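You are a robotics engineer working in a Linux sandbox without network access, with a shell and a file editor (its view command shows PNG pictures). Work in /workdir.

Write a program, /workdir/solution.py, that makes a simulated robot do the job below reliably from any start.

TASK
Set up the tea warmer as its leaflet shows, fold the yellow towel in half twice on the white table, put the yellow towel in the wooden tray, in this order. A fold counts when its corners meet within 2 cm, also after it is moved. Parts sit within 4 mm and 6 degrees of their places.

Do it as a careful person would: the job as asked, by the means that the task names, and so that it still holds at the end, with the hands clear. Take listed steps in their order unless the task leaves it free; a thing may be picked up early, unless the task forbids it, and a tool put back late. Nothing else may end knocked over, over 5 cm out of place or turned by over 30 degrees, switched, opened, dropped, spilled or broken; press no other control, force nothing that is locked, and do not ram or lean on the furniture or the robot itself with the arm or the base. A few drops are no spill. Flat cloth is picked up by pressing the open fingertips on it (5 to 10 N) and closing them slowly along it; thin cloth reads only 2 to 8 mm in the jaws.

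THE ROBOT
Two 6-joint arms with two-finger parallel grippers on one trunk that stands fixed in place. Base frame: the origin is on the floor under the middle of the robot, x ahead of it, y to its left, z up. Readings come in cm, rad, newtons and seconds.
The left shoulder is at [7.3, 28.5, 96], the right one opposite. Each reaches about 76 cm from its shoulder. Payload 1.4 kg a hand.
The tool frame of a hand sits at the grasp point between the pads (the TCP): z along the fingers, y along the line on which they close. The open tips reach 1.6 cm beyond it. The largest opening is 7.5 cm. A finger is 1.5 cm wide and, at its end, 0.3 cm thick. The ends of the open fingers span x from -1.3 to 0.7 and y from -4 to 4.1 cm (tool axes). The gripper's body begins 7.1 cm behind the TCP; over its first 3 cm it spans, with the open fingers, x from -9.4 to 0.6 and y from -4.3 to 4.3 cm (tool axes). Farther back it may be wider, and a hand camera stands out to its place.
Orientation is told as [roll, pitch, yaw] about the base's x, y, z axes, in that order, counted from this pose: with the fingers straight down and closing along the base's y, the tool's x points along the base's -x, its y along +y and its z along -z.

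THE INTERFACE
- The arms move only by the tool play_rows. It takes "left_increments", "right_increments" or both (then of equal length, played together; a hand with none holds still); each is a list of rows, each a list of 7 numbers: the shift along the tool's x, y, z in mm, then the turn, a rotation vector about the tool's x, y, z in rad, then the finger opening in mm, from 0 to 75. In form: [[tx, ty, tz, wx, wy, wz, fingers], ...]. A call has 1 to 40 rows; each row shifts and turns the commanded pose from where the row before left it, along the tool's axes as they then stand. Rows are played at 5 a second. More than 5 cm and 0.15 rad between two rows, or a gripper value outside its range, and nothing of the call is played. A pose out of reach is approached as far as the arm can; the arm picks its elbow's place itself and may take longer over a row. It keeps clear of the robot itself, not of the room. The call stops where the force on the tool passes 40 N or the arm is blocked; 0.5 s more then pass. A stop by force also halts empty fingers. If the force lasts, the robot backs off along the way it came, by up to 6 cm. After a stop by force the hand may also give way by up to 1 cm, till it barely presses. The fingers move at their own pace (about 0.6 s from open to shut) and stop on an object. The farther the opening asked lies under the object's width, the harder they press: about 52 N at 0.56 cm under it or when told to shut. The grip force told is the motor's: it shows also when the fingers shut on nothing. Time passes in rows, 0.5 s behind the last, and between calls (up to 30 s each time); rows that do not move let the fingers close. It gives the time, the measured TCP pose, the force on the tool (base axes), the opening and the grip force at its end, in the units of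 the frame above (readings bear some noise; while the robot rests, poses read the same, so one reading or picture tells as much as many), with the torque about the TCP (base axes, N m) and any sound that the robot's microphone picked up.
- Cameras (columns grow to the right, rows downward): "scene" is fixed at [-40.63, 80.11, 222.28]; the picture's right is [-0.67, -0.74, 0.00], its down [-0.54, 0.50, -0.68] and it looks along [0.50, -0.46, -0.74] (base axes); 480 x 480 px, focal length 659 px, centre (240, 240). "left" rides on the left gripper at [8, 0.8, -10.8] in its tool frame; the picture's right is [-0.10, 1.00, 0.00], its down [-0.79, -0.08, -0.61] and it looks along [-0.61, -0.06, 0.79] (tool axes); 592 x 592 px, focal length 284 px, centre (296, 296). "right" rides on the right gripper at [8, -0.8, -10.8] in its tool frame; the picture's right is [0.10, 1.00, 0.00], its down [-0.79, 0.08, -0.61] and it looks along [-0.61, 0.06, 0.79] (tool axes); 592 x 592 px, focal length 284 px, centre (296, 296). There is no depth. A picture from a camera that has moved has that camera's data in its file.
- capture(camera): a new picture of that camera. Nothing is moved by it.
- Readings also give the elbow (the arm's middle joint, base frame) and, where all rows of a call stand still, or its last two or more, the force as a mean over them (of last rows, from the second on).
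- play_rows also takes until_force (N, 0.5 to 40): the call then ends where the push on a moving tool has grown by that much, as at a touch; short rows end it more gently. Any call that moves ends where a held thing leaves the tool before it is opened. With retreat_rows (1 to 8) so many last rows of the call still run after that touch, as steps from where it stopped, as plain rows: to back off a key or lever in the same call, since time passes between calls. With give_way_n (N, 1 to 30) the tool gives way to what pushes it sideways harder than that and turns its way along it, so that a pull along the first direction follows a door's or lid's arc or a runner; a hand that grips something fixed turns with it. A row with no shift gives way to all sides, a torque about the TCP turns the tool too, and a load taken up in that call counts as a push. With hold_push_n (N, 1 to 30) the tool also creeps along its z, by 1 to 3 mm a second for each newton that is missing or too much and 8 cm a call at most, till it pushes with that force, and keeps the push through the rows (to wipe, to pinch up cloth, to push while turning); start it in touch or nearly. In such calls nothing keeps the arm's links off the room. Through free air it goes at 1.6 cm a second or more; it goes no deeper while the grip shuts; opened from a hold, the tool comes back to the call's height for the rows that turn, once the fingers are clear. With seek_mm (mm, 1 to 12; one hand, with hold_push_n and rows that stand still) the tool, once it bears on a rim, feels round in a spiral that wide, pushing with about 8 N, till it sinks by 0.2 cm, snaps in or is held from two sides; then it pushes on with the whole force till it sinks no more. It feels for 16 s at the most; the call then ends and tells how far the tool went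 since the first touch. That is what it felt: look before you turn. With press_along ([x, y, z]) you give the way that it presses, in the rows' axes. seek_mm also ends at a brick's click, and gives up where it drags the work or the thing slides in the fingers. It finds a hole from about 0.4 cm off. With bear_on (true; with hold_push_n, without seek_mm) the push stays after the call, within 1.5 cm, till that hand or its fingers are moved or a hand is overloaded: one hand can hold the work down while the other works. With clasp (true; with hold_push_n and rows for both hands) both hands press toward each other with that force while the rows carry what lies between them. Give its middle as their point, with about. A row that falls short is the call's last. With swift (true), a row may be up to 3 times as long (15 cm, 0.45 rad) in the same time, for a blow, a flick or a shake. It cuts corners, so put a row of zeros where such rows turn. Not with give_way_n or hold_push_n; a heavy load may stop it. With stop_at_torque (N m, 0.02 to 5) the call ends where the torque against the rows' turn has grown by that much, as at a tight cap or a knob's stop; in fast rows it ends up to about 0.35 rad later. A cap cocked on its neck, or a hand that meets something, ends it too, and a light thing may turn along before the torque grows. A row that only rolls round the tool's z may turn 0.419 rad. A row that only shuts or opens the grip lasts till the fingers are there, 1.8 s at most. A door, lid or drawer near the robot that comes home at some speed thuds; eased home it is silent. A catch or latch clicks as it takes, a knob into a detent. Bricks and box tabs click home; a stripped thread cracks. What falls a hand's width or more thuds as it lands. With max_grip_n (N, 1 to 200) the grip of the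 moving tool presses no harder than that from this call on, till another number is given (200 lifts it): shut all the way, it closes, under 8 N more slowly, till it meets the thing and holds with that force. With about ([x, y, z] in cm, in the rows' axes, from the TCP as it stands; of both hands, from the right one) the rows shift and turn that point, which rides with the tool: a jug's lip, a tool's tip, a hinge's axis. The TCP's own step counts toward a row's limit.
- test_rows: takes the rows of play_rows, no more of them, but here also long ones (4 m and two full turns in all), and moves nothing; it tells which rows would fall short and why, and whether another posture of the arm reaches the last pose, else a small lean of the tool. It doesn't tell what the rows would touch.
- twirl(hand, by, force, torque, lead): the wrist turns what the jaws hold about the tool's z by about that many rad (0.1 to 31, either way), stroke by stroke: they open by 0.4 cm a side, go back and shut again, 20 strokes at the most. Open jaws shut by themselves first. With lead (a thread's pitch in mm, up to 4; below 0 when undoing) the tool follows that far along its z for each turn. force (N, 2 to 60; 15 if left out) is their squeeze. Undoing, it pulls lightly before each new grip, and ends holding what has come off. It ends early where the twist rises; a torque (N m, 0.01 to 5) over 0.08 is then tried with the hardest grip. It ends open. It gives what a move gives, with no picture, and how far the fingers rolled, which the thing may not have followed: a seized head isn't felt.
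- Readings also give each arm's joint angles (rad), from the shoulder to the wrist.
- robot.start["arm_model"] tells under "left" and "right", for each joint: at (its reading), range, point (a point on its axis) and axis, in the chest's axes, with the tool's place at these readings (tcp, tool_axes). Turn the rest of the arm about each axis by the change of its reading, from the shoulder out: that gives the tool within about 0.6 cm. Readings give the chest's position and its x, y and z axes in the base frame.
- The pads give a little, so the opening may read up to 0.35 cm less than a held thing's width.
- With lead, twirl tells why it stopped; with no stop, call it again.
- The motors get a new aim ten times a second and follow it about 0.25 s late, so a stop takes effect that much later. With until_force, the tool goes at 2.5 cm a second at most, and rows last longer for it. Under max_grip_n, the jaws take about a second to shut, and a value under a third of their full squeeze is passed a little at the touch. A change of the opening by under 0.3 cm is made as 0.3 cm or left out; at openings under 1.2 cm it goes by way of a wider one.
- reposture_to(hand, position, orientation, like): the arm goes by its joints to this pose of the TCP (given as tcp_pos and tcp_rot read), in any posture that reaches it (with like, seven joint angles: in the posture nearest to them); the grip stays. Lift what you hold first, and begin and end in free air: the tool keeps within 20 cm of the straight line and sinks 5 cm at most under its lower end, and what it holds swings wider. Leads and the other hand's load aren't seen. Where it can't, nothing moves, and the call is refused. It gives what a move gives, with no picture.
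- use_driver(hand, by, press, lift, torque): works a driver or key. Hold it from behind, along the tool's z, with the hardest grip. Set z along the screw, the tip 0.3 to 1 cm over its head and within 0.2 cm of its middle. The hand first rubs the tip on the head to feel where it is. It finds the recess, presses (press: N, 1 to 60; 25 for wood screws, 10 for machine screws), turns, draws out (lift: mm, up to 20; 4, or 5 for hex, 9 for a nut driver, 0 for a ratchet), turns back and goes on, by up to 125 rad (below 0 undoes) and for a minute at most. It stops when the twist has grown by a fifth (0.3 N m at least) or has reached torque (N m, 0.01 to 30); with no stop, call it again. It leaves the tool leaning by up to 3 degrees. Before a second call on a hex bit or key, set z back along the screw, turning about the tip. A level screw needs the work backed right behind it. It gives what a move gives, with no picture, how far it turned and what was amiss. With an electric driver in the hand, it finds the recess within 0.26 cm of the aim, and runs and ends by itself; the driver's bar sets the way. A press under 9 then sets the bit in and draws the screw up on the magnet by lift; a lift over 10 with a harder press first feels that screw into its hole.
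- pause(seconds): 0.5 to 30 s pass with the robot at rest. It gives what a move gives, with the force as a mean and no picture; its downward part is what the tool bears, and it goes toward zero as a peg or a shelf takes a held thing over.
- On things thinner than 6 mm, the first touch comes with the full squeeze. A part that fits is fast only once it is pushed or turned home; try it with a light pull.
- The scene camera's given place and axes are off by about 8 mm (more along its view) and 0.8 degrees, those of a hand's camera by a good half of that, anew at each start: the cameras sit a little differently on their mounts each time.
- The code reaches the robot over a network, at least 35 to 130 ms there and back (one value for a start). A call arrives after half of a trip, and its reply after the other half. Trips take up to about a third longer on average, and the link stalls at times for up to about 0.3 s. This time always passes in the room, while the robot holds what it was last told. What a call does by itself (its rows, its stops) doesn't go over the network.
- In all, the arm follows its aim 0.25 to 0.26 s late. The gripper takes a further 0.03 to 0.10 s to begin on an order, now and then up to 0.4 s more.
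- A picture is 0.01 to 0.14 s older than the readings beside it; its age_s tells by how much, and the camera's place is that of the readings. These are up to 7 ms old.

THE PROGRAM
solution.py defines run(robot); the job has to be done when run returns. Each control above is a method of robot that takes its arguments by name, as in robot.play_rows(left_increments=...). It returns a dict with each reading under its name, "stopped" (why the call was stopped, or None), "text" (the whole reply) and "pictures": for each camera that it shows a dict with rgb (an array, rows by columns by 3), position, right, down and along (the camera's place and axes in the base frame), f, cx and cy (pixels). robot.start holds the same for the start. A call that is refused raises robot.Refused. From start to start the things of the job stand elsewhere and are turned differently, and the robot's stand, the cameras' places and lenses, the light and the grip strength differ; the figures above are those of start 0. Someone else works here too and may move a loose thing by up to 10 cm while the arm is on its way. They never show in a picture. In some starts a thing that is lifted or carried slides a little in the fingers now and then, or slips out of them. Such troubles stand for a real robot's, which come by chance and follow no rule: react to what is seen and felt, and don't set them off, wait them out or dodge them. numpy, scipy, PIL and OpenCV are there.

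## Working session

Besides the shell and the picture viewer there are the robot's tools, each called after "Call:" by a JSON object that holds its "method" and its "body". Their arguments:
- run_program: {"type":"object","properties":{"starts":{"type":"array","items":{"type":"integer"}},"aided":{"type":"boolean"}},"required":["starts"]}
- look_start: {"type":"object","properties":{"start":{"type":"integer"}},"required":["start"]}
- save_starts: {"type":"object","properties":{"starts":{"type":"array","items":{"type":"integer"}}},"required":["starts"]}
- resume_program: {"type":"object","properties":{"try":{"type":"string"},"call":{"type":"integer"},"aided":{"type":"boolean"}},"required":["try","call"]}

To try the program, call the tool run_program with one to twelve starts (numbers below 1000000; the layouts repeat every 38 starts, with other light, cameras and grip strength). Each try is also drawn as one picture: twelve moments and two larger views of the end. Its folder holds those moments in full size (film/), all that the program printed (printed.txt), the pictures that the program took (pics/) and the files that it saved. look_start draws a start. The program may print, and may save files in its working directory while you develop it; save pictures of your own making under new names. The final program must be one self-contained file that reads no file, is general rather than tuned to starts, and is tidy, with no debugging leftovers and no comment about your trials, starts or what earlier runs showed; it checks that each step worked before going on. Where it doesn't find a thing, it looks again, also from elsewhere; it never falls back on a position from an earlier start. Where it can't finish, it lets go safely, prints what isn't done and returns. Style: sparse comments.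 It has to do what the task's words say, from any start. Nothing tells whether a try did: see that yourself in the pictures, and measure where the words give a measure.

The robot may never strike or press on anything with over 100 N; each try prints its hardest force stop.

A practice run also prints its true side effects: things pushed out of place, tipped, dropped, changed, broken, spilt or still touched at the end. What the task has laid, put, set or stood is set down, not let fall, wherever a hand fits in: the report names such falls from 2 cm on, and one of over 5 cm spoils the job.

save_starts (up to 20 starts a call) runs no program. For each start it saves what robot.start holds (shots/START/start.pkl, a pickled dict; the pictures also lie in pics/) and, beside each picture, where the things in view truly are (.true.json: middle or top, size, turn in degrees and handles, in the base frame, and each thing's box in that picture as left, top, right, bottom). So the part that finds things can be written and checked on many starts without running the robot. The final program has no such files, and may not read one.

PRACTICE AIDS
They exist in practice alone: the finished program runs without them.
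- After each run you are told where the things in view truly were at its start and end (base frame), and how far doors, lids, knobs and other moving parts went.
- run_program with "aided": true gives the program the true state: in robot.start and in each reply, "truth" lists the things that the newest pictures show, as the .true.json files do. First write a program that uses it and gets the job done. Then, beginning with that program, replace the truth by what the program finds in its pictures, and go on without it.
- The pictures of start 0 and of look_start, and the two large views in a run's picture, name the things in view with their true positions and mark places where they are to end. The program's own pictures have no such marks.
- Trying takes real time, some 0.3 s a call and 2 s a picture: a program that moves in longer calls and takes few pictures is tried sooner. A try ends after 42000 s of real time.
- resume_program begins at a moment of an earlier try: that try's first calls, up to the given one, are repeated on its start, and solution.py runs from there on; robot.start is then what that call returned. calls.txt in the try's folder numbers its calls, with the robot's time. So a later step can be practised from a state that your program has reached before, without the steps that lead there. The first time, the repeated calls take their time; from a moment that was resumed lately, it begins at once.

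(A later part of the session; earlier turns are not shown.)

View /workdir/view/m.png

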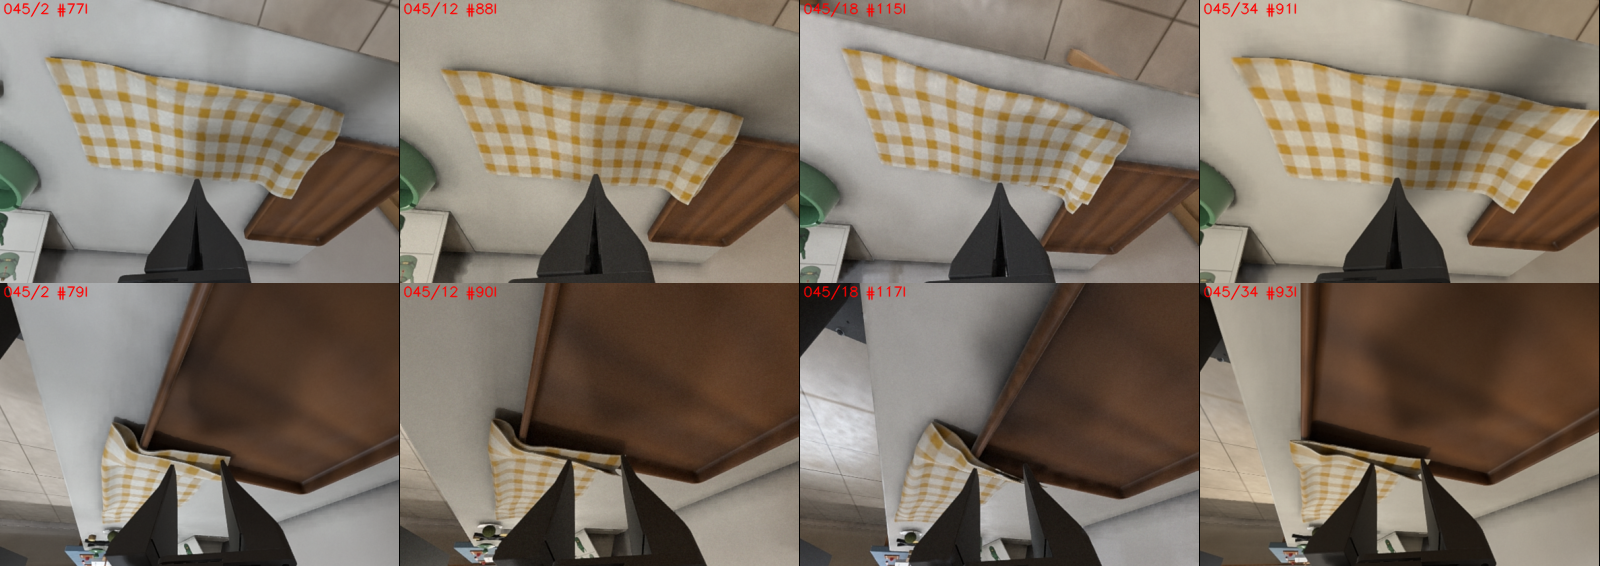

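```bash
cd /workdir && ls && wc -l src/*.py dev/*.py && cat src/g_towel.py
```

```text
__pycache__
dev
pics
runs
shots
solution.py
src
start0
tools
view
   228 src/a_core.py
   180 src/b_shapes.py
   409 src/c_vision.py
   142 src/d_motion.py
   318 src/e_tea.py
    99 src/f_cloth.py
   298 src/g_towel.py
     9 dev/a1.py
    13 dev/a2.py
    17 dev/a3.py
    29 dev/a4.py
    32 dev/b1.py
    23 dev/b2.py
    14 dev/c1.py
    16 dev/c2.py
    20 dev/f1.py
    42 dev/f2.py
   177 dev/fit0.py
    24 dev/g1.py
    10 dev/g2.py
    18 dev/g3.py
    19 dev/g4.py
    19 dev/g5.py
    23 dev/g6.py
    32 dev/lab.py
    34 dev/lib0.py
    65 dev/rec.py
    12 dev/t1.py
    28 dev/t2.py
    15 dev/t3.py
    23 dev/t4.py
    21 dev/x1.py
    48 dev/x10.py
    71 dev/x11.py
    40 dev/x12.py
    21 dev/x13.py
    19 dev/x14.py
    14 dev/x15.py
    11 dev/x2.py
    21 dev/x3.py
    22 dev/x4.py
    19 dev/x5.py
    30 dev/x6.py
    14 dev/x7.py
     8 dev/x8.py
    44 dev/x9.py
    28 dev/x_simple.py
  2819 total


# ---------------------------------------------------------------- the towel

TOWEL_SEARCH_POSES = [(42, 28, 101, 0, 20), (44, 16, 98, -25, 25), (38, 2, 98, -30, 15), (38, 34, 96, 25, 15),
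                      (48, 40, 98, 10, 30), (30, 20, 100, 0, 0)]
PRESS = 9
WIDE, NARROW = 4.8, 2.4  # the stroke of the jaws that pushes up a ridge


def tip_pose(tip, *angles):
    return aim(tip - aim(0, *angles)[:3, :3] @ FINGERTIP, *angles)


def tip_of(arm):
    return apply(arm.pose, FINGERTIP)


def on_table(p, height=0.0):
    return np.r_[p[:2], TABLE + height]


def bearing_of(v):
    return np.degrees(np.arctan2(v[1], v[0]))


def leftward(v):
    return v[::-1] * [-1, 1]


def ordered(corners):
    return corners[[np.argmax(corners @ way) for way in ((-1, 1), (-1, -1), (1, -1), (1, 1))]]


class Sheet:
    """The towel as it was surveyed, and where it lies now."""

    def __init__(self, plan, corners, height):
        self.plan, self.height = plan, height
        self.origin = self.middle = corners.mean(0)
        self.outline, self.angle = corners - self.origin, 0.0

    def place(self, offsets):
        return self.middle + turned(offsets, self.angle)

    def follow(self, plan):
        patch = grid(*np.ptp(self.outline, axis=0)[:, None] * [-0.5, 0.5] + [-4, 4], 0.7)
        middle, angle, likeness = self.plan.match(plan, self.origin, patch, self.middle, self.angle, BY_OUTLINE)
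        log('RESULT located', middle.round(1), round(angle, 1), round(likeness, 2))
        if likeness > 0.75:
            self.middle, self.angle = middle, angle
        return likeness > 0.75


class Towel:
    def __init__(self, worker):
        self.worker, self.world, self.tray = worker, worker.world, worker.things['tray']
        self.left, self.right = worker.arms
        self.corners = self.sheet = None
        self.brink = MAP_ORIGIN[0]  # nearer than this, cloth may hang over the table's edge
        self.roll = {arm: 0.0 for arm in worker.arms}

    # -- seeing

    def plan(self, arm, view, height):
        hiding = [thing for thing in self.world.known() if thing.colour != 'white']
        plan = Plan(view, self.world.rendering(view, arm, hiding)[1] == 0, TABLE + height, self.brink)
        debug_plan(self, plan)
        return plan

    def see(self, arm, height=0.15):
        view = self.worker.look(arm)
        if arm is self.left and (self.tray.pose is None or self.tray in view.lost and view.sizes[self.tray] > 60):
            self.world.find(view, arm, self.tray, (25, 0), (78, 68))
        return self.plan(arm, view, height)

    def find(self):
        arm, largest_area = self.left, 0
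        for distance, yaw in ((42, -45), (34, -20)):
            self.worker.travel(arm, self.worker.viewpoint(arm, self.worker.things['warmer'].pose[:3, 3] + 7 * UP, distance, yaw))
            self.worker.look(arm)
        for count, (x, y, z, yaw, lean) in enumerate(TOWEL_SEARCH_POSES):
            if count >= 4 and self.tray.pose is not None and self.corners is not None:
                return
            self.worker.travel(arm, aim((x, y, z), yaw, lean))
            plan = self.see(arm)
            arm.opening = 0.0
            if plan.cloth.sum() > max(largest_area, 3000):
                self.corners, largest_area = plan.box(), plan.cloth.sum()
        if self.tray.pose is None or self.corners is None:
            raise Failed('cannot find the ' + ('tray' if self.tray.pose is None else 'towel'))

    def survey(self, height=0.15):
        """Measures the towel's outline from above."""
        arm = self.left
        arm.opening = 0.0
        for yaw in (0, -20, 20):
            self.worker.travel(arm, self.worker.overview(arm, np.insert(self.corners, 2, TABLE, axis=1), yaw))
            plan = self.see(arm, height)
            if plan.cloth.sum() < 3000:
                self.find()
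                continue
            self.corners = plan.box()
            corners = [plan.corner(self.corners, i) for i in range(4)]
            if all(corner is not None for corner in corners):
                self.corners = np.array(corners)
                debug_corners(self, 'survey')
                return plan
        debug_corners(self, 'rough')
        return plan

    def locate(self):
        arm, sheet = self.left, self.sheet
        arm.opening = 0.0
        for distance, yaw in ((32, -45), (38, -20), (38, -70)):
            self.worker.travel(arm, self.worker.viewpoint(arm, on_table(sheet.middle + [2, 0]), distance, yaw))
            if sheet.follow(self.see(arm, sheet.height)):
                return
        raise Failed('lost sight of the towel')

    # -- handling

    def lean_for(self, arm, point, yaw, least=0):
        """The least lean with which the fingertips get there."""
        leans = np.arange(least, 41, 4)
        room = arm.room([tip_pose(on_table(point, 1), yaw, lean) for lean in leans])
        return leans[np.argmax(np.r_[room[:-1], 1] > 0.08)]

    def hand_at(self, arm, point, height, yaw, least=0):
        return arm.within_reach([tip_pose(on_table(point, height), yaw, self.lean_for(arm, point, yaw, least))], FINGERTIP)[0]

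    def press(self, arm, at, force=PRESS):
        worker, options = self.worker, dict(hold_push_n=force, press_along=(-at[2, :3]).tolist())
        worker.move(arm, raised(at, 2.2), 2.5)
        worker.settle(arm, raised(at, 0.9), 0.15, 0.4, 3)
        worker.jaws(arm, *[arm.opening] * 10, **options)
        slopes = [arm.pose[2, 1]]
        for _ in range(2):  # the push rolls the soft wrist, and one fingertip would not bear
            slope = arm.pose[2, 1] - np.radians(self.roll[arm])
            if abs(slope) > 0.004:
                level = nudged(arm.reading @ pose(FINGERTIP), np.r_[0, 0, 0, np.cross(UP, arm.pose[:3, 1]) * slope]) @ pose(-FINGERTIP)
                worker.play({arm: rows_between(arm.reading, [level] * 2, [arm.opening] * 2, [2, 3])}, **options)
                slopes.append(arm.pose[2, 1])
        log('   press', arm.side, self.worker.robot.n, (tip_of(arm) - apply(at, FINGERTIP)).round(1), 'slope', np.degrees(slopes).round(1), arm.force[2])

    def ease(self, arms):
        """The arms are soft: this takes the push off till the fingertips are just clear."""
        clear = {arm: arm.pose[2, 3] + 0.2 for arm in arms}
        for _ in range(10):
            low = [arm for arm in arms if arm.pose[2, 3] < clear[arm]]
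            if not low:
                return
            self.worker.follow({arm: [raised(arm.pose, max(0.35, arm.force[2] / 4 - 1))] for arm in low}, 1.0)

    def slide_jaws(self, arms, opening, pace=3):
        for _ in range(3):
            count = max(int(pace * max(abs(arm.width - opening) for arm in arms)), 1) + 1
            for arm in arms:
                arm.opening = opening
            rows = {arm: [[0] * 6 + [float(10 * w)] for w in [*np.linspace(arm.width, opening, count)[1:], *[opening] * 3]] for arm in arms}
            if not self.worker.play(rows, max_grip_n=200):
                return

    def carry(self, paths, speed):
        stopped = self.worker.follow({arm: arm.within_reach(path, FINGERTIP) for arm, path in paths.items()}, speed)
        for arm in paths:
            debug_picture(self, arm)
        debug_hang(self, list(paths), stopped)

    def slide(self, goal, angle):
        """Slides and turns the towel on the table under the fingertips."""
        worker, arm, sheet = self.worker, self.left, self.sheet
        for _ in range(6):
            shift, swing = goal - sheet.middle, np.clip(angle - sheet.angle, -50, 50)
            if norm(shift) < 2 and abs(swing) < 7:
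                return
            point, arm.opening = sheet.middle + shift * (0.8 if abs(swing) < 10 else 0), 7.0
            yaw = arm.bearing(point) - swing / 2
            lean = max(self.lean_for(arm, point, yaw), self.lean_for(arm, point + shift, yaw + swing))
            start = self.hand_at(arm, point, sheet.height, yaw, lean)
            worker.travel(arm, raised(start, 4))
            self.press(arm, start, 4 + abs(swing) / 10)
            tip, move = arm.pose @ pose(FINGERTIP), np.r_[shift * 1.1, 0, 0, 0, np.radians(swing)]
            worker.follow({arm: arm.within_reach([nudged(tip, move * s) @ pose(-FINGERTIP) for s in (0.25, 0.5, 0.75, 1)], FINGERTIP)}, 1.0)
            debug_picture(self, arm)
            worker.lift(arm, 6)
            sheet.middle, sheet.angle = sheet.middle + shift, sheet.angle + swing * 0.8
            self.locate()

    def lay(self, arms, way, length, end, floors, tilt=35, trail=1.2, stretch=0.0):
        """Lifts the held ridge till the cloth hangs from it, and trails it down so that the hands' middle ends at that place."""
        axis, starts = np.cross(UP, np.r_[way, 0]), {arm: arm.pose @ pose(FINGERTIP) for arm in arms}
        here = np.mean([T[:2, 3] for T in starts.values()], axis=0)

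        def hand(arm, point, height, share):
            shift = point - here + stretch * unit(starts[arm][:2, 3] - here)
            return nudged(starts[arm], np.r_[shift, height + floors[arm] * share, axis * np.radians(tilt * share)]) @ pose(-FINGERTIP)

        top = end - way * trail * length
        steps = [(here, 0.6 * length, 0), (here, length + 5, 0), (top, length + 5, 0)]
        self.carry({arm: [hand(arm, *step) for step in steps] for arm in arms}, 1.8)
        steps = [(top + way * trail * length * np.sin(a), 1.0 + (length - 0.5) * np.cos(a), np.sin(a))
                 for a in np.radians((0, 20, 40, 55, 70, 90))]
        self.carry({arm: [hand(arm, *step) for step in steps] for arm in arms}, 1.0)

    def let_go(self, arms, forward, sweep=2.5, opening=3.0):
        """Opens the fingers and brushes the ridge over as they leave."""
        self.slide_jaws(arms, opening, 1)
        steps = np.c_[np.outer((sweep - 1, sweep, sweep + 1), forward), (0.3, 1.3, 5.0)]
        self.carry({arm: [shifted(arm.pose, step) for step in steps] for arm in arms}, 1.0)

    def press_on(self, arm, offset, bearing, lean, force):
        """Presses the open fingertips on either side of a point of the sheet."""
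        worker, sheet, arm.opening = self.worker, self.sheet, WIDE
        aside = 3 * unit(offset) * (lean > 0)
        worker.travel(arm, self.hand_at(arm, sheet.place(offset + aside), 9, bearing + sheet.angle, lean / 2))
        plan = self.see(arm, sheet.height)
        sheet.follow(plan)
        patch = turned(grid((-3, 7), (-9, 9), 0.4), bearing)
        point, angle, likeness = sheet.plan.match(plan, sheet.origin + offset, patch, sheet.place(offset), sheet.angle, BY_PATTERN)
        log('RESULT match', point - sheet.place(offset), round(angle - sheet.angle, 1), round(likeness, 2))
        at = self.hand_at(arm, point, sheet.height, bearing + sheet.angle, lean)
        if lean:
            worker.move(arm, raised(at, 6))
        self.press(arm, at, force)

    def glance(self, arm):
        return self.plan(arm, self.worker.picture(arm), self.sheet.height), tip_of(arm)[:2]

    def fed(self, arm, before, point):
        """How much cloth has come in since an earlier glance, under the finger along the tool's y and under the other."""
        plan, tip = self.glance(arm)
        amounts = []
        for outward in np.outer((1, -1), unit(arm.pose[:2, 1])):
            place, a, f = before.match(plan, point, turned(grid((3.5, 10), (-4, 4), 0.3), bearing_of(outward)), tip, 0, BY_PATTERN)
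            amounts.append((tip - place) @ outward); log('      fed', a, f)
        return np.array(amounts)

    def gather(self, offsets, bearing, lean, force):
        """Pushes up a ridge between two points of the sheet, and grips it at both."""
        arms = amiss = list(offsets)
        before, gain, last = {}, {arm: 1.2 for arm in arms}, {arm: 0 for arm in arms}
        for _ in range(6):
            for arm in amiss:
                self.press_on(arm, offsets[arm], bearing - 90 * arm.sign, lean, force)
                before[arm] = self.glance(arm)
            start = truth_of(self)[0]
            self.slide_jaws(arms, NARROW)
            fed = {arm: self.fed(arm, *before[arm]) for arm in arms}
            log('RESULT fed', *fed.values(), 'true', (truth_of(self)[0] - start)[:, :2].T.round(1).ravel())
            amiss = [arm for arm in arms if abs(fed[arm][0] - fed[arm][1]) > 0.7]
            if not amiss:
                self.ease(arms)
                self.slide_jaws(arms, 0.0)
                log('RESULT held', [arm.width for arm in arms])
                return
            self.slide_jaws(arms, WIDE)
            for arm in amiss:
                slip = (fed[arm][0] - fed[arm][1]) / (WIDE - NARROW)
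                gain[arm] *= 0.6 if slip * last[arm] < 0 else 1
                self.roll[arm], last[arm] = self.roll[arm] + gain[arm] * slip * (fed[arm].sum() < 2), slip
                self.worker.lift(arm, 6)
        raise Failed('cannot gather the towel')

    def rim(self, x):
        """The point of the inner edge of the tray's right wall at that x, and the way into the tray."""
        inward = heading(wrap(yaw_of(self.tray.pose), 180) + 90)[:2]
        point = self.tray.pose[:2, 3] - 9.9 * inward
        return point - leftward(inward) * (x - point[0]) / inward[1], inward

    def first_fold(self, inset=2.0, force=PRESS, tilt=35, stretch=0.4, sweep=1.5, tab=2.6, near=6.5):
        """Both hands gather a ridge across the middle, lift it and lay the hanging towel down toward the robot."""
        worker, arms = self.worker, self.worker.arms
        sheet = self.sheet = Sheet(self.survey(), self.corners, 0.15)
        self.brink, C = self.corners[:2, 0].min() - 4, sheet.outline
        side, half = (C[0] + C[3]) / 2, norm(C[3] + C[2] - C[1] - C[0]) / 4
        offsets, bearing = {arm: arm.sign * (side - inset * unit(side)) for arm in arms}, bearing_of(side) - 90
        for pull in np.arange(0, 9.5, 0.5):
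            goal = sheet.middle - [pull, 0]
            poses = [self.hand_at(arm, goal + offsets[arm], z, bearing - 90 * arm.sign) for arm in arms for z in (0, 5)]
            if self.world.clearance(poses, 5.0).min() > 1.3 and min(-T[2, 2] for T in poses) > 0.88:
                break
        self.slide(goal, 0)
        debug_corners(self, 'slid')
        self.gather(offsets, bearing, 0, force)
        worker.keep = self.brink, half, norm(side); worker.corners = self.corners; save_state(worker, 'stateg.pkl')
        self.lay_first(half, norm(side), inset, tilt, stretch, sweep, tab, near)

    def lay_first(self, half, side, inset=2.0, tilt=35, stretch=0.4, sweep=1.5, tab=2.6, near=6.5):
        worker, arms = self.worker, self.worker.arms
        span = tip_of(self.left)[:2] - tip_of(self.right)[:2]
        left = unit(span)
        forward = -leftward(left)
        end = self.rim(self.brink + near + half / 2 - 2)[0] + left * (tab - side) - forward * (half / 2 - 2)
        self.lay(arms, -forward, half - 2, end, {self.left: 2.5, self.right: 0}, tilt, stretch=stretch)
        self.let_go(arms, -forward, sweep, 2.0)
        self.corners = end + np.array([(0, 1), (0, -1), (1, -1), (1, 1)]) * [half, side] @ np.array([forward, left]) - 2 * forward
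        worker.park(self.right)
```

```bash
cd /workdir && cat src/a_core.py src/d_motion.py
```

```text
"""Sets up the tea warmer, folds the towel twice and lays it in the tray. Lengths are in cm."""
from collections import namedtuple
from itertools import product

import cv2
import numpy as np
from scipy import ndimage
from scipy.interpolate import CubicSpline
from scipy.spatial import ConvexHull, cKDTree
from scipy.spatial.transform import Rotation as Rot

TABLE = 74.0  # the world frame is tied to the table top; the hand cameras find how far off the arms read it
UP = np.array([0.0, 0.0, 1.0])
DOWNWARD = np.diag([-1.0, 1.0, -1.0])
norm = np.linalg.norm


class Failed(Exception):
    pass


class Slipped(Exception):
    pass


class Moved(Exception):
    pass


# ---------------------------------------------------------------- poses

def pose(p, R=np.eye(3)):
    T = np.eye(4)
    T[:3, :3], T[:3, 3] = R, p
    return T


def turn(v):
    return Rot.from_rotvec(v).as_matrix()


def turn_of(R):
    return Rot.from_matrix(R).as_rotvec()


def apply(T, X):
    return np.asarray(X, float) @ T[:3, :3].T + T[:3, 3]


def inv(T):
    return pose(-T[:3, :3].T @ T[:3, 3], T[:3, :3].T)


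def nudged(T, e):
    """T shifted by e[:3] and turned about its own origin by e[3:], in base axes."""
    return pose(T[:3, 3] + e[:3], turn(e[3:]) @ T[:3, :3])


def shifted(T, d):
    return pose(T[:3, 3] + d, T[:3, :3])


def gap(A, B):
    """The nudge that takes A to B."""
    return np.r_[B[:3, 3] - A[:3, 3], turn_of(B[:3, :3] @ A[:3, :3].T)]


def raised(T, dz):
    return shifted(T, UP * dz)


def between(A, B, step=2.5):
    g = gap(A, B)
    n = int(max(norm(g[:3]) / step, norm(g[3:]) / 0.2)) + 1
    return [nudged(A, g * (i + 1) / n) for i in range(n)]


def aim(p, yaw=0.0, lean=0.0, roll=0.0):
    """Tool pose in degrees; lean tips the fingers away from the hand's camera."""
    return pose(p, Rot.from_euler('xyz', [roll, -lean, yaw], degrees=True).as_matrix() @ DOWNWARD)


def yaw_of(T):
    return np.degrees(np.arctan2(T[1, 0], T[0, 0]))


def hand_yaw(T):
    return np.degrees(np.arctan2(-T[0, 1], T[1, 1]))


def tilt_of(T):
    return np.degrees(np.arccos(min(1.0, T[2, 2])))


def wrap(angle, period=360.0):
    return (angle + period / 2) % period - period / 2


def heading(yaw):
    return np.array([np.cos(np.radians(yaw)), np.sin(np.radians(yaw)), 0.0])


def unit(v):
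    return v / np.maximum(norm(v, axis=-1, keepdims=True), 1e-9)


# ---------------------------------------------------------------- arms

class Arm:
    """Kinematics of one arm, and a linear model of how far the tool lies from its reading."""

    MASSES = (1.0, 0.8, 0.4, 0.75)
    # Spread of: tool offset, joint offsets, joint sag per N m, base height, and what is left over at a posture.
    SPREAD = np.r_[[0.25] * 3, np.radians([1.5, 1.5, 3.0]), np.radians([1.0, 1.5, 1.5, 1.5, 1.5, 3.0]),
                   np.radians([0.01, 0.2, 0.3, 0.7, 1.5, 1.5]), 0.7, [0.1] * 3, np.radians([0.3] * 3)]

    def __init__(self, start, side):
        model = start['arm_model'][side]
        self.side = side
        self.sign = 1.0 if side == 'left' else -1.0
        self.joints = [j for j, (low, high) in enumerate(model['range']) if high > low]
        chest = pose(start['chest position'], np.array(start['chest axes']).T)
        self.at = np.array(model['at'])[self.joints]
        self.low, self.high = np.array(model['range'])[self.joints].T
        self.axes = unit(np.array(model['axis'])[self.joints]) @ chest[:3, :3].T
        self.points = apply(chest, np.array(model['point'])[self.joints])
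        self.tool = chest @ pose(model['tcp'], turn(turn_of(np.array(model['tool_axes']).T)))
        self.opening, self.held, self.thing = 7.5, None, None
        self.load, self.load_at = 0.0, np.zeros(3)
        self.errors = np.zeros(len(self.SPREAD))
        self.mount = self.white = None
        self.read(start)

    def read(self, reply):
        side = self.side
        self.q = np.array(reply[side + '_joint angles'])[self.joints]
        self.reading = pose(reply[side + '_tcp_pos'], Rot.from_euler('xyz', reply[side + '_tcp_rot']).as_matrix() @ DOWNWARD)
        self.force = np.array(reply[side + '_force'])
        self.width = reply[side + '_width']
        self.error_terms = self.sensitivity(self.q)

    @property
    def pose(self):
        return nudged(self.reading, self.error_terms @ self.errors)

    def persistence(self, q):
        """The share of the leftover error at the present posture that also holds at q."""
        return np.exp(-norm(q - self.q) / 0.5 - 0.02)

    def commands(self, poses):
        """The readings at which the tool truly has these poses."""
        postures = self.inverse([nudged(T, -self.error_terms @ self.errors) for T in poses])[0]
        return [nudged(T, -self.sensitivity(q) @ np.r_[self.errors[:-6], self.errors[-6:] * self.persistence(q)])
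                for T, q in zip(poses, postures)]

    def room(self, poses):
        return self.inverse([nudged(T, -self.error_terms @ self.errors) for T in poses])[1]

    def body_room(self, poses):
        """How far the camera and the hand's corners stay from the robot's own platform and shoulders."""
        marks = [(8, 0.8 * self.sign, -10.8), (0.6, 5, -8), (0.6, -5, -8)]
        X = abs(np.array([apply(nudged(T, -self.error_terms @ self.errors), marks) for T in poses]))
        platform = norm(np.maximum(X - [14.8, 44, 82.8], 0), axis=2)
        shoulder = norm(X[..., :2] - [6, 30], axis=2) - 4.4
        return (np.minimum(platform, shoulder) - [4.3, 2.7, 2.7]).min(1)

    def bearing(self, p):
        x, y = p[:2] - self.points[0, :2]
        return np.degrees(np.arctan2(y, x))

    def within_reach(self, poses, pivot=np.zeros(3)):
        """The poses, leant outward or inward as far as the arm needs."""
        poses = list(poses)
        for _ in range(10):
            leans = np.where(self.body_room(poses) < 0.3, -0.06, 0.08 * (self.room(poses) < 0.04))
            if not leans.any():
                break
            axes = [heading(self.bearing(T[:3, 3]) * (lean > 0) - 90) * lean for T, lean in zip(poses, leans)]
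            poses = [nudged(T @ pose(pivot), np.r_[0, 0, 0, axis]) @ pose(-pivot) for T, axis in zip(poses, axes)]
        return poses

    def forward(self, q):
        n = len(q)
        R, t = np.tile(np.eye(3), (n, 1, 1)), np.zeros((n, 3))
        axes, points = np.zeros((n, 6, 3)), np.zeros((n, 6, 3))
        for j, (a, p) in enumerate(zip(self.axes, self.points)):
            axes[:, j], points[:, j] = R @ a, R @ p + t
            R = R @ turn(np.outer(q[:, j] - self.at[j], a))
            t = points[:, j] - R @ p
        tcp = R @ self.tool[:3, 3] + t
        jacobian = np.concatenate([np.cross(axes, tcp[:, None] - points), axes], 2).transpose(0, 2, 1)
        return tcp, R @ self.tool[:3, :3], jacobian, axes, points

    def inverse(self, poses):
        """Joint angles for the poses, and the room (rad) left to the limits; negative when out of reach."""
        T = np.array(poses)
        offset = T[:, :2, 3] - self.points[0, :2]
        q = np.tile([0.0, 0.5, 1.4, 0.9, 1.57, 0.0], (len(T), 1))
        q[:, 0] = np.arctan2(offset[:, 1], offset[:, 0]) * self.axes[0, 2]
        weight = np.repeat([0.1, 1.0], 3)
        for _ in range(22):
            tcp, R, J = self.forward(q)[:3]
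            e = np.c_[T[:, :3, 3] - tcp, turn_of(T[:, :3, :3] @ R.transpose(0, 2, 1))] * weight
            J = J * weight[:, None]
            Jt = J.transpose(0, 2, 1)
            step = np.linalg.solve(Jt @ J + 0.003 * np.eye(6), Jt @ e[..., None])[..., 0]
            step /= np.maximum(1.0, abs(step).max(1, keepdims=True) / 0.4)
            q = np.clip(q + step, self.low - [0, 0, -0.1, 0.5, 0, 1.2], self.high + [0, 0, 0, 0.5, 0, 1.2])
        room = np.minimum(q - self.low - [0, 0, 0.2, 0, 0.3, 0], self.high - q - [0, 0, 0, 0, 0.3, 0]).min(1)
        return q, np.where(norm(e, axis=1) < 0.01, room, -1.0)

    def sensitivity(self, q):
        """Nudge of the true tool pose per unit of each error term."""
        tcp, R, J, axes, points = (v[0] for v in self.forward(q[None]))
        weights = zip(self.MASSES + (self.load,), (*points[2:5], points[5] + 4 * R[:, 2], tcp + R @ self.load_at), (2, 3, 4, 6, 6))
        torque = sum(m * 0.098 * (axes * np.cross(UP, x - points)).sum(1) * (np.arange(6) < k) for m, x, k in weights)
        return np.c_[np.kron(np.eye(2), R), J, J * torque, np.eye(6)[:, 2], np.eye(6)]


def rows_between(start, stops, openings, counts):
    rows = []
    for stop, opening, n in zip(stops, openings, counts):
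        R, step = start[:3, :3], gap(start, stop) / n
        for _ in range(n):
            rows.append([*map(float, R.T @ step[:3] * 10), *map(float, R.T @ step[3:]), float(opening * 10)])
            R = turn(step[3:]) @ R
        start = stop
    return rows


# ---------------------------------------------------------------- moving and looking

class Worker:
    def __init__(self, robot):
        self.robot = robot
        self.left, self.right = self.arms = [Arm(robot.start, side) for side in ('left', 'right')]
        self.world = World(self.arms)
        self.things = self.world.things

    def play(self, rows, **options):
        reply = self.robot.play_rows(**{arm.side + '_increments': r for arm, r in rows.items()}, **options)
        for arm in self.arms:
            before = arm.q
            arm.read(reply)
            if arm in rows:
                self.world.arm_moved(arm, before)
        stopped = reply['stopped'] or ('short' if len(rows) > 1 and 'out of reach' in reply['text'] else None)
        if any(arm.held and (arm.width < 0.7 * arm.held or 'left the tool' in (stopped or '')) for arm in self.arms):
            raise Slipped
        return stopped

    def follow(self, paths, speed=4.0, **options):
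        """Moves each arm through its list of poses, all in step. Gives the reason if the move was stopped."""
        paths = {arm: arm.commands(path) for arm, path in paths.items()}
        lengths = [[max(norm(g[:3]) / speed, norm(g[3:]) / min(0.12, 0.05 * speed)) for g in map(gap, [arm.reading] + path, path)]
                   for arm, path in paths.items()]
        counts = np.max(lengths, axis=0).astype(int) + 1
        rows = {arm: rows_between(arm.reading, path, [arm.opening] * len(path), counts) for arm, path in paths.items()}
        for first in range(0, counts.sum(), 40):
            stopped = self.play({arm: r[first:first + 40] for arm, r in rows.items()}, **options)
            if stopped:
                return stopped
        return None

    def reaches(self, arm, T):
        rows = rows_between(arm.reading, arm.commands([raised(T, 3), raised(T, -0.3)]), [arm.opening] * 2, [1, 1])
        return 'row 2' not in self.robot.test_rows(**{arm.side + '_increments': rows})['text']

    def move(self, arm, T, speed=2.0, **options):
        return self.follow({arm: [T]}, speed, **options)

    def settle(self, arm, T, across=0.15, height=0.15, tries=4):
        """Trims the tool onto T. The last stretch always leads down, so that the joints' friction acts the same way."""
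        for _ in range(tries):
            miss = gap(arm.pose, T)
            if norm(miss[:2]) < across and abs(miss[2]) < height and norm(miss[3:]) < 0.015:
                return
            bob = miss[2] > -0.5 and (miss[2] > height or norm(miss[:2]) > 0.25)
            self.follow({arm: [raised(T, 0.9), T] if bob else [T]}, 0.6)

    def lift(self, arm, height, speed=1.5):
        self.move(arm, arm.within_reach([raised(arm.pose, height)])[0], speed)

    def jaws(self, arm, *openings, **options):
        arm.opening, arm.held, arm.thing = openings[-1], None, None
        return self.play({arm: [[0, 0, 0, 0, 0, 0, float(10 * w)] for w in openings]}, **options)

    def travel(self, arm, T):
        """Goes up, across and down to T, no higher than needed to pass the parts."""
        start, opening, held = arm.pose, max(arm.opening, arm.width), arm.thing
        for height in max(start[2, 3], T[2, 3]) + np.arange(0, 24, 1.5):
            over = [raised(start, height - start[2, 3]), raised(T, height - T[2, 3])]
            across = arm.within_reach(over[:1] + between(*over))
            if self.world.clearance(across, opening, held=held).min() > (2.4 if arm.load else 1.7):
                break
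        path = across[:1] * 2 + across[2:-1:2] + across[-1:] * 2 + [T]
        stopped = self.follow({arm: path}, 2.5 if held else 4.9)
        log('   travel', arm.side, T[:3, 3], round(hand_yaw(T)), 'height', round(height, 1), 'miss', gap(arm.pose, T)[:3])
        return stopped

    def picture(self, arm):
        view = View(self.robot.capture(camera=arm.side)['pictures'][arm.side], arm.white)
        arm.white = view.white
        if arm.mount is None:
            mount, quality = camera_mount(view, arm.reading, arm.width)
            log('   mount', arm.side, mount[:3, 3], quality)
            arm.mount = mount
        view.pose = arm.pose @ arm.mount
        return view

    def look(self, arm, *watched):
        """Fits all known parts in a new picture. Watched parts may have shifted a little."""
        world, view = self.world, self.picture(arm)
        for thing in watched:
            world.loosen(thing, 0.12)
        before = world.snapshot()
        met = world.fit(view, arm, world.known(), rough=True)
        view.edges_before = view.edges
        view.sizes = {thing: len(E) for thing, E in view.edges.items()}
        view.lost = [thing for thing in met if met[thing] < (0.6 if thing in watched else 0.45)]
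        if view.lost:
            world.restore(before)
            for thing in sorted(view.lost, key=view.sizes.get, reverse=True):
                if view.sizes[thing] < 20:
                    break
                world.loosen(thing, 0.8)
                share = world.fit(view, arm, world.trusted(view, thing), True).get(thing, 0)
                log('     wide', thing.name, round(met[thing], 2), round(share, 2))
                if share > 0.65:
                    view.lost.remove(thing)
                    found = thing.pose
                world.restore(before)
                if thing not in view.lost:
                    thing.pose = found
                    world.loosen(thing, 0.8)
                    before = world.snapshot()
            view.lost = [thing for thing in view.lost if met[thing] < 0.45]
            met = world.fit(view, arm, world.trusted(view))
        view.met = met
        debug_look(self, arm, view)
        return view

    def easiest(self, arm, poses, cost):
        cost = np.array(cost) + 1000 * (arm.room(poses) < 0.05) + 500 * (arm.body_room(poses) < 0.8)
        order = np.argsort(cost)[:30]
        cost[order] += 300 * (self.world.clearance([poses[i] for i in order], 7.5) < 1.5)
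        return poses[order[cost[order].argmin()]]

    def viewpoint(self, arm, target, distance=24.0, yaw=0.0):
        """A pose from which the hand's camera sees the target clear of the fingers."""
        ahead = apply(arm.mount, distance * unit(np.array([0.0, -0.5, 1.0])))
        choices = [(y, lean) for y in range(-75, 76, 15) for lean in range(-10, 46, 5)]
        poses = [aim(target - aim(0, y, lean)[:3, :3] @ ahead, y, lean) for y, lean in choices]
        return self.easiest(arm, poses, [abs(y - yaw) / 4 + abs(lean - 5) for y, lean in choices])

    def overview(self, arm, points, yaw=0.0):
        """A pose from which the hand's camera sees all the points clear of the shut fingers, closely and steeply."""
        poses, cost = [], []
        for y, lean, distance, row in product(range(-60, 31, 15), range(0, 41, 10), range(22, 50, 4), (-0.5, -0.4, -0.3)):
            R = aim(0, y, lean)[:3, :3]
            T = pose(points.mean(0) - R @ apply(arm.mount, distance * unit(np.array([0.0, row, 1.0]))), R)
            X = apply(inv(T @ arm.mount), points)
            u, v = X[:, :2].T / X[:, 2]
            if T[2, 3] > TABLE + 8 and abs(u).max() < 0.9 and v.min() > -0.92 and (v - 0.6 * abs(u)).max() < -0.17:
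                poses.append(T)
                cost.append(abs(y - yaw) / 4 + abs(lean - 10) / 4 + distance / 2)
        return self.easiest(arm, poses, cost)

    def park(self, arm):
        self.travel(arm, aim((27, arm.sign * 40, 99), 0, 10))
```

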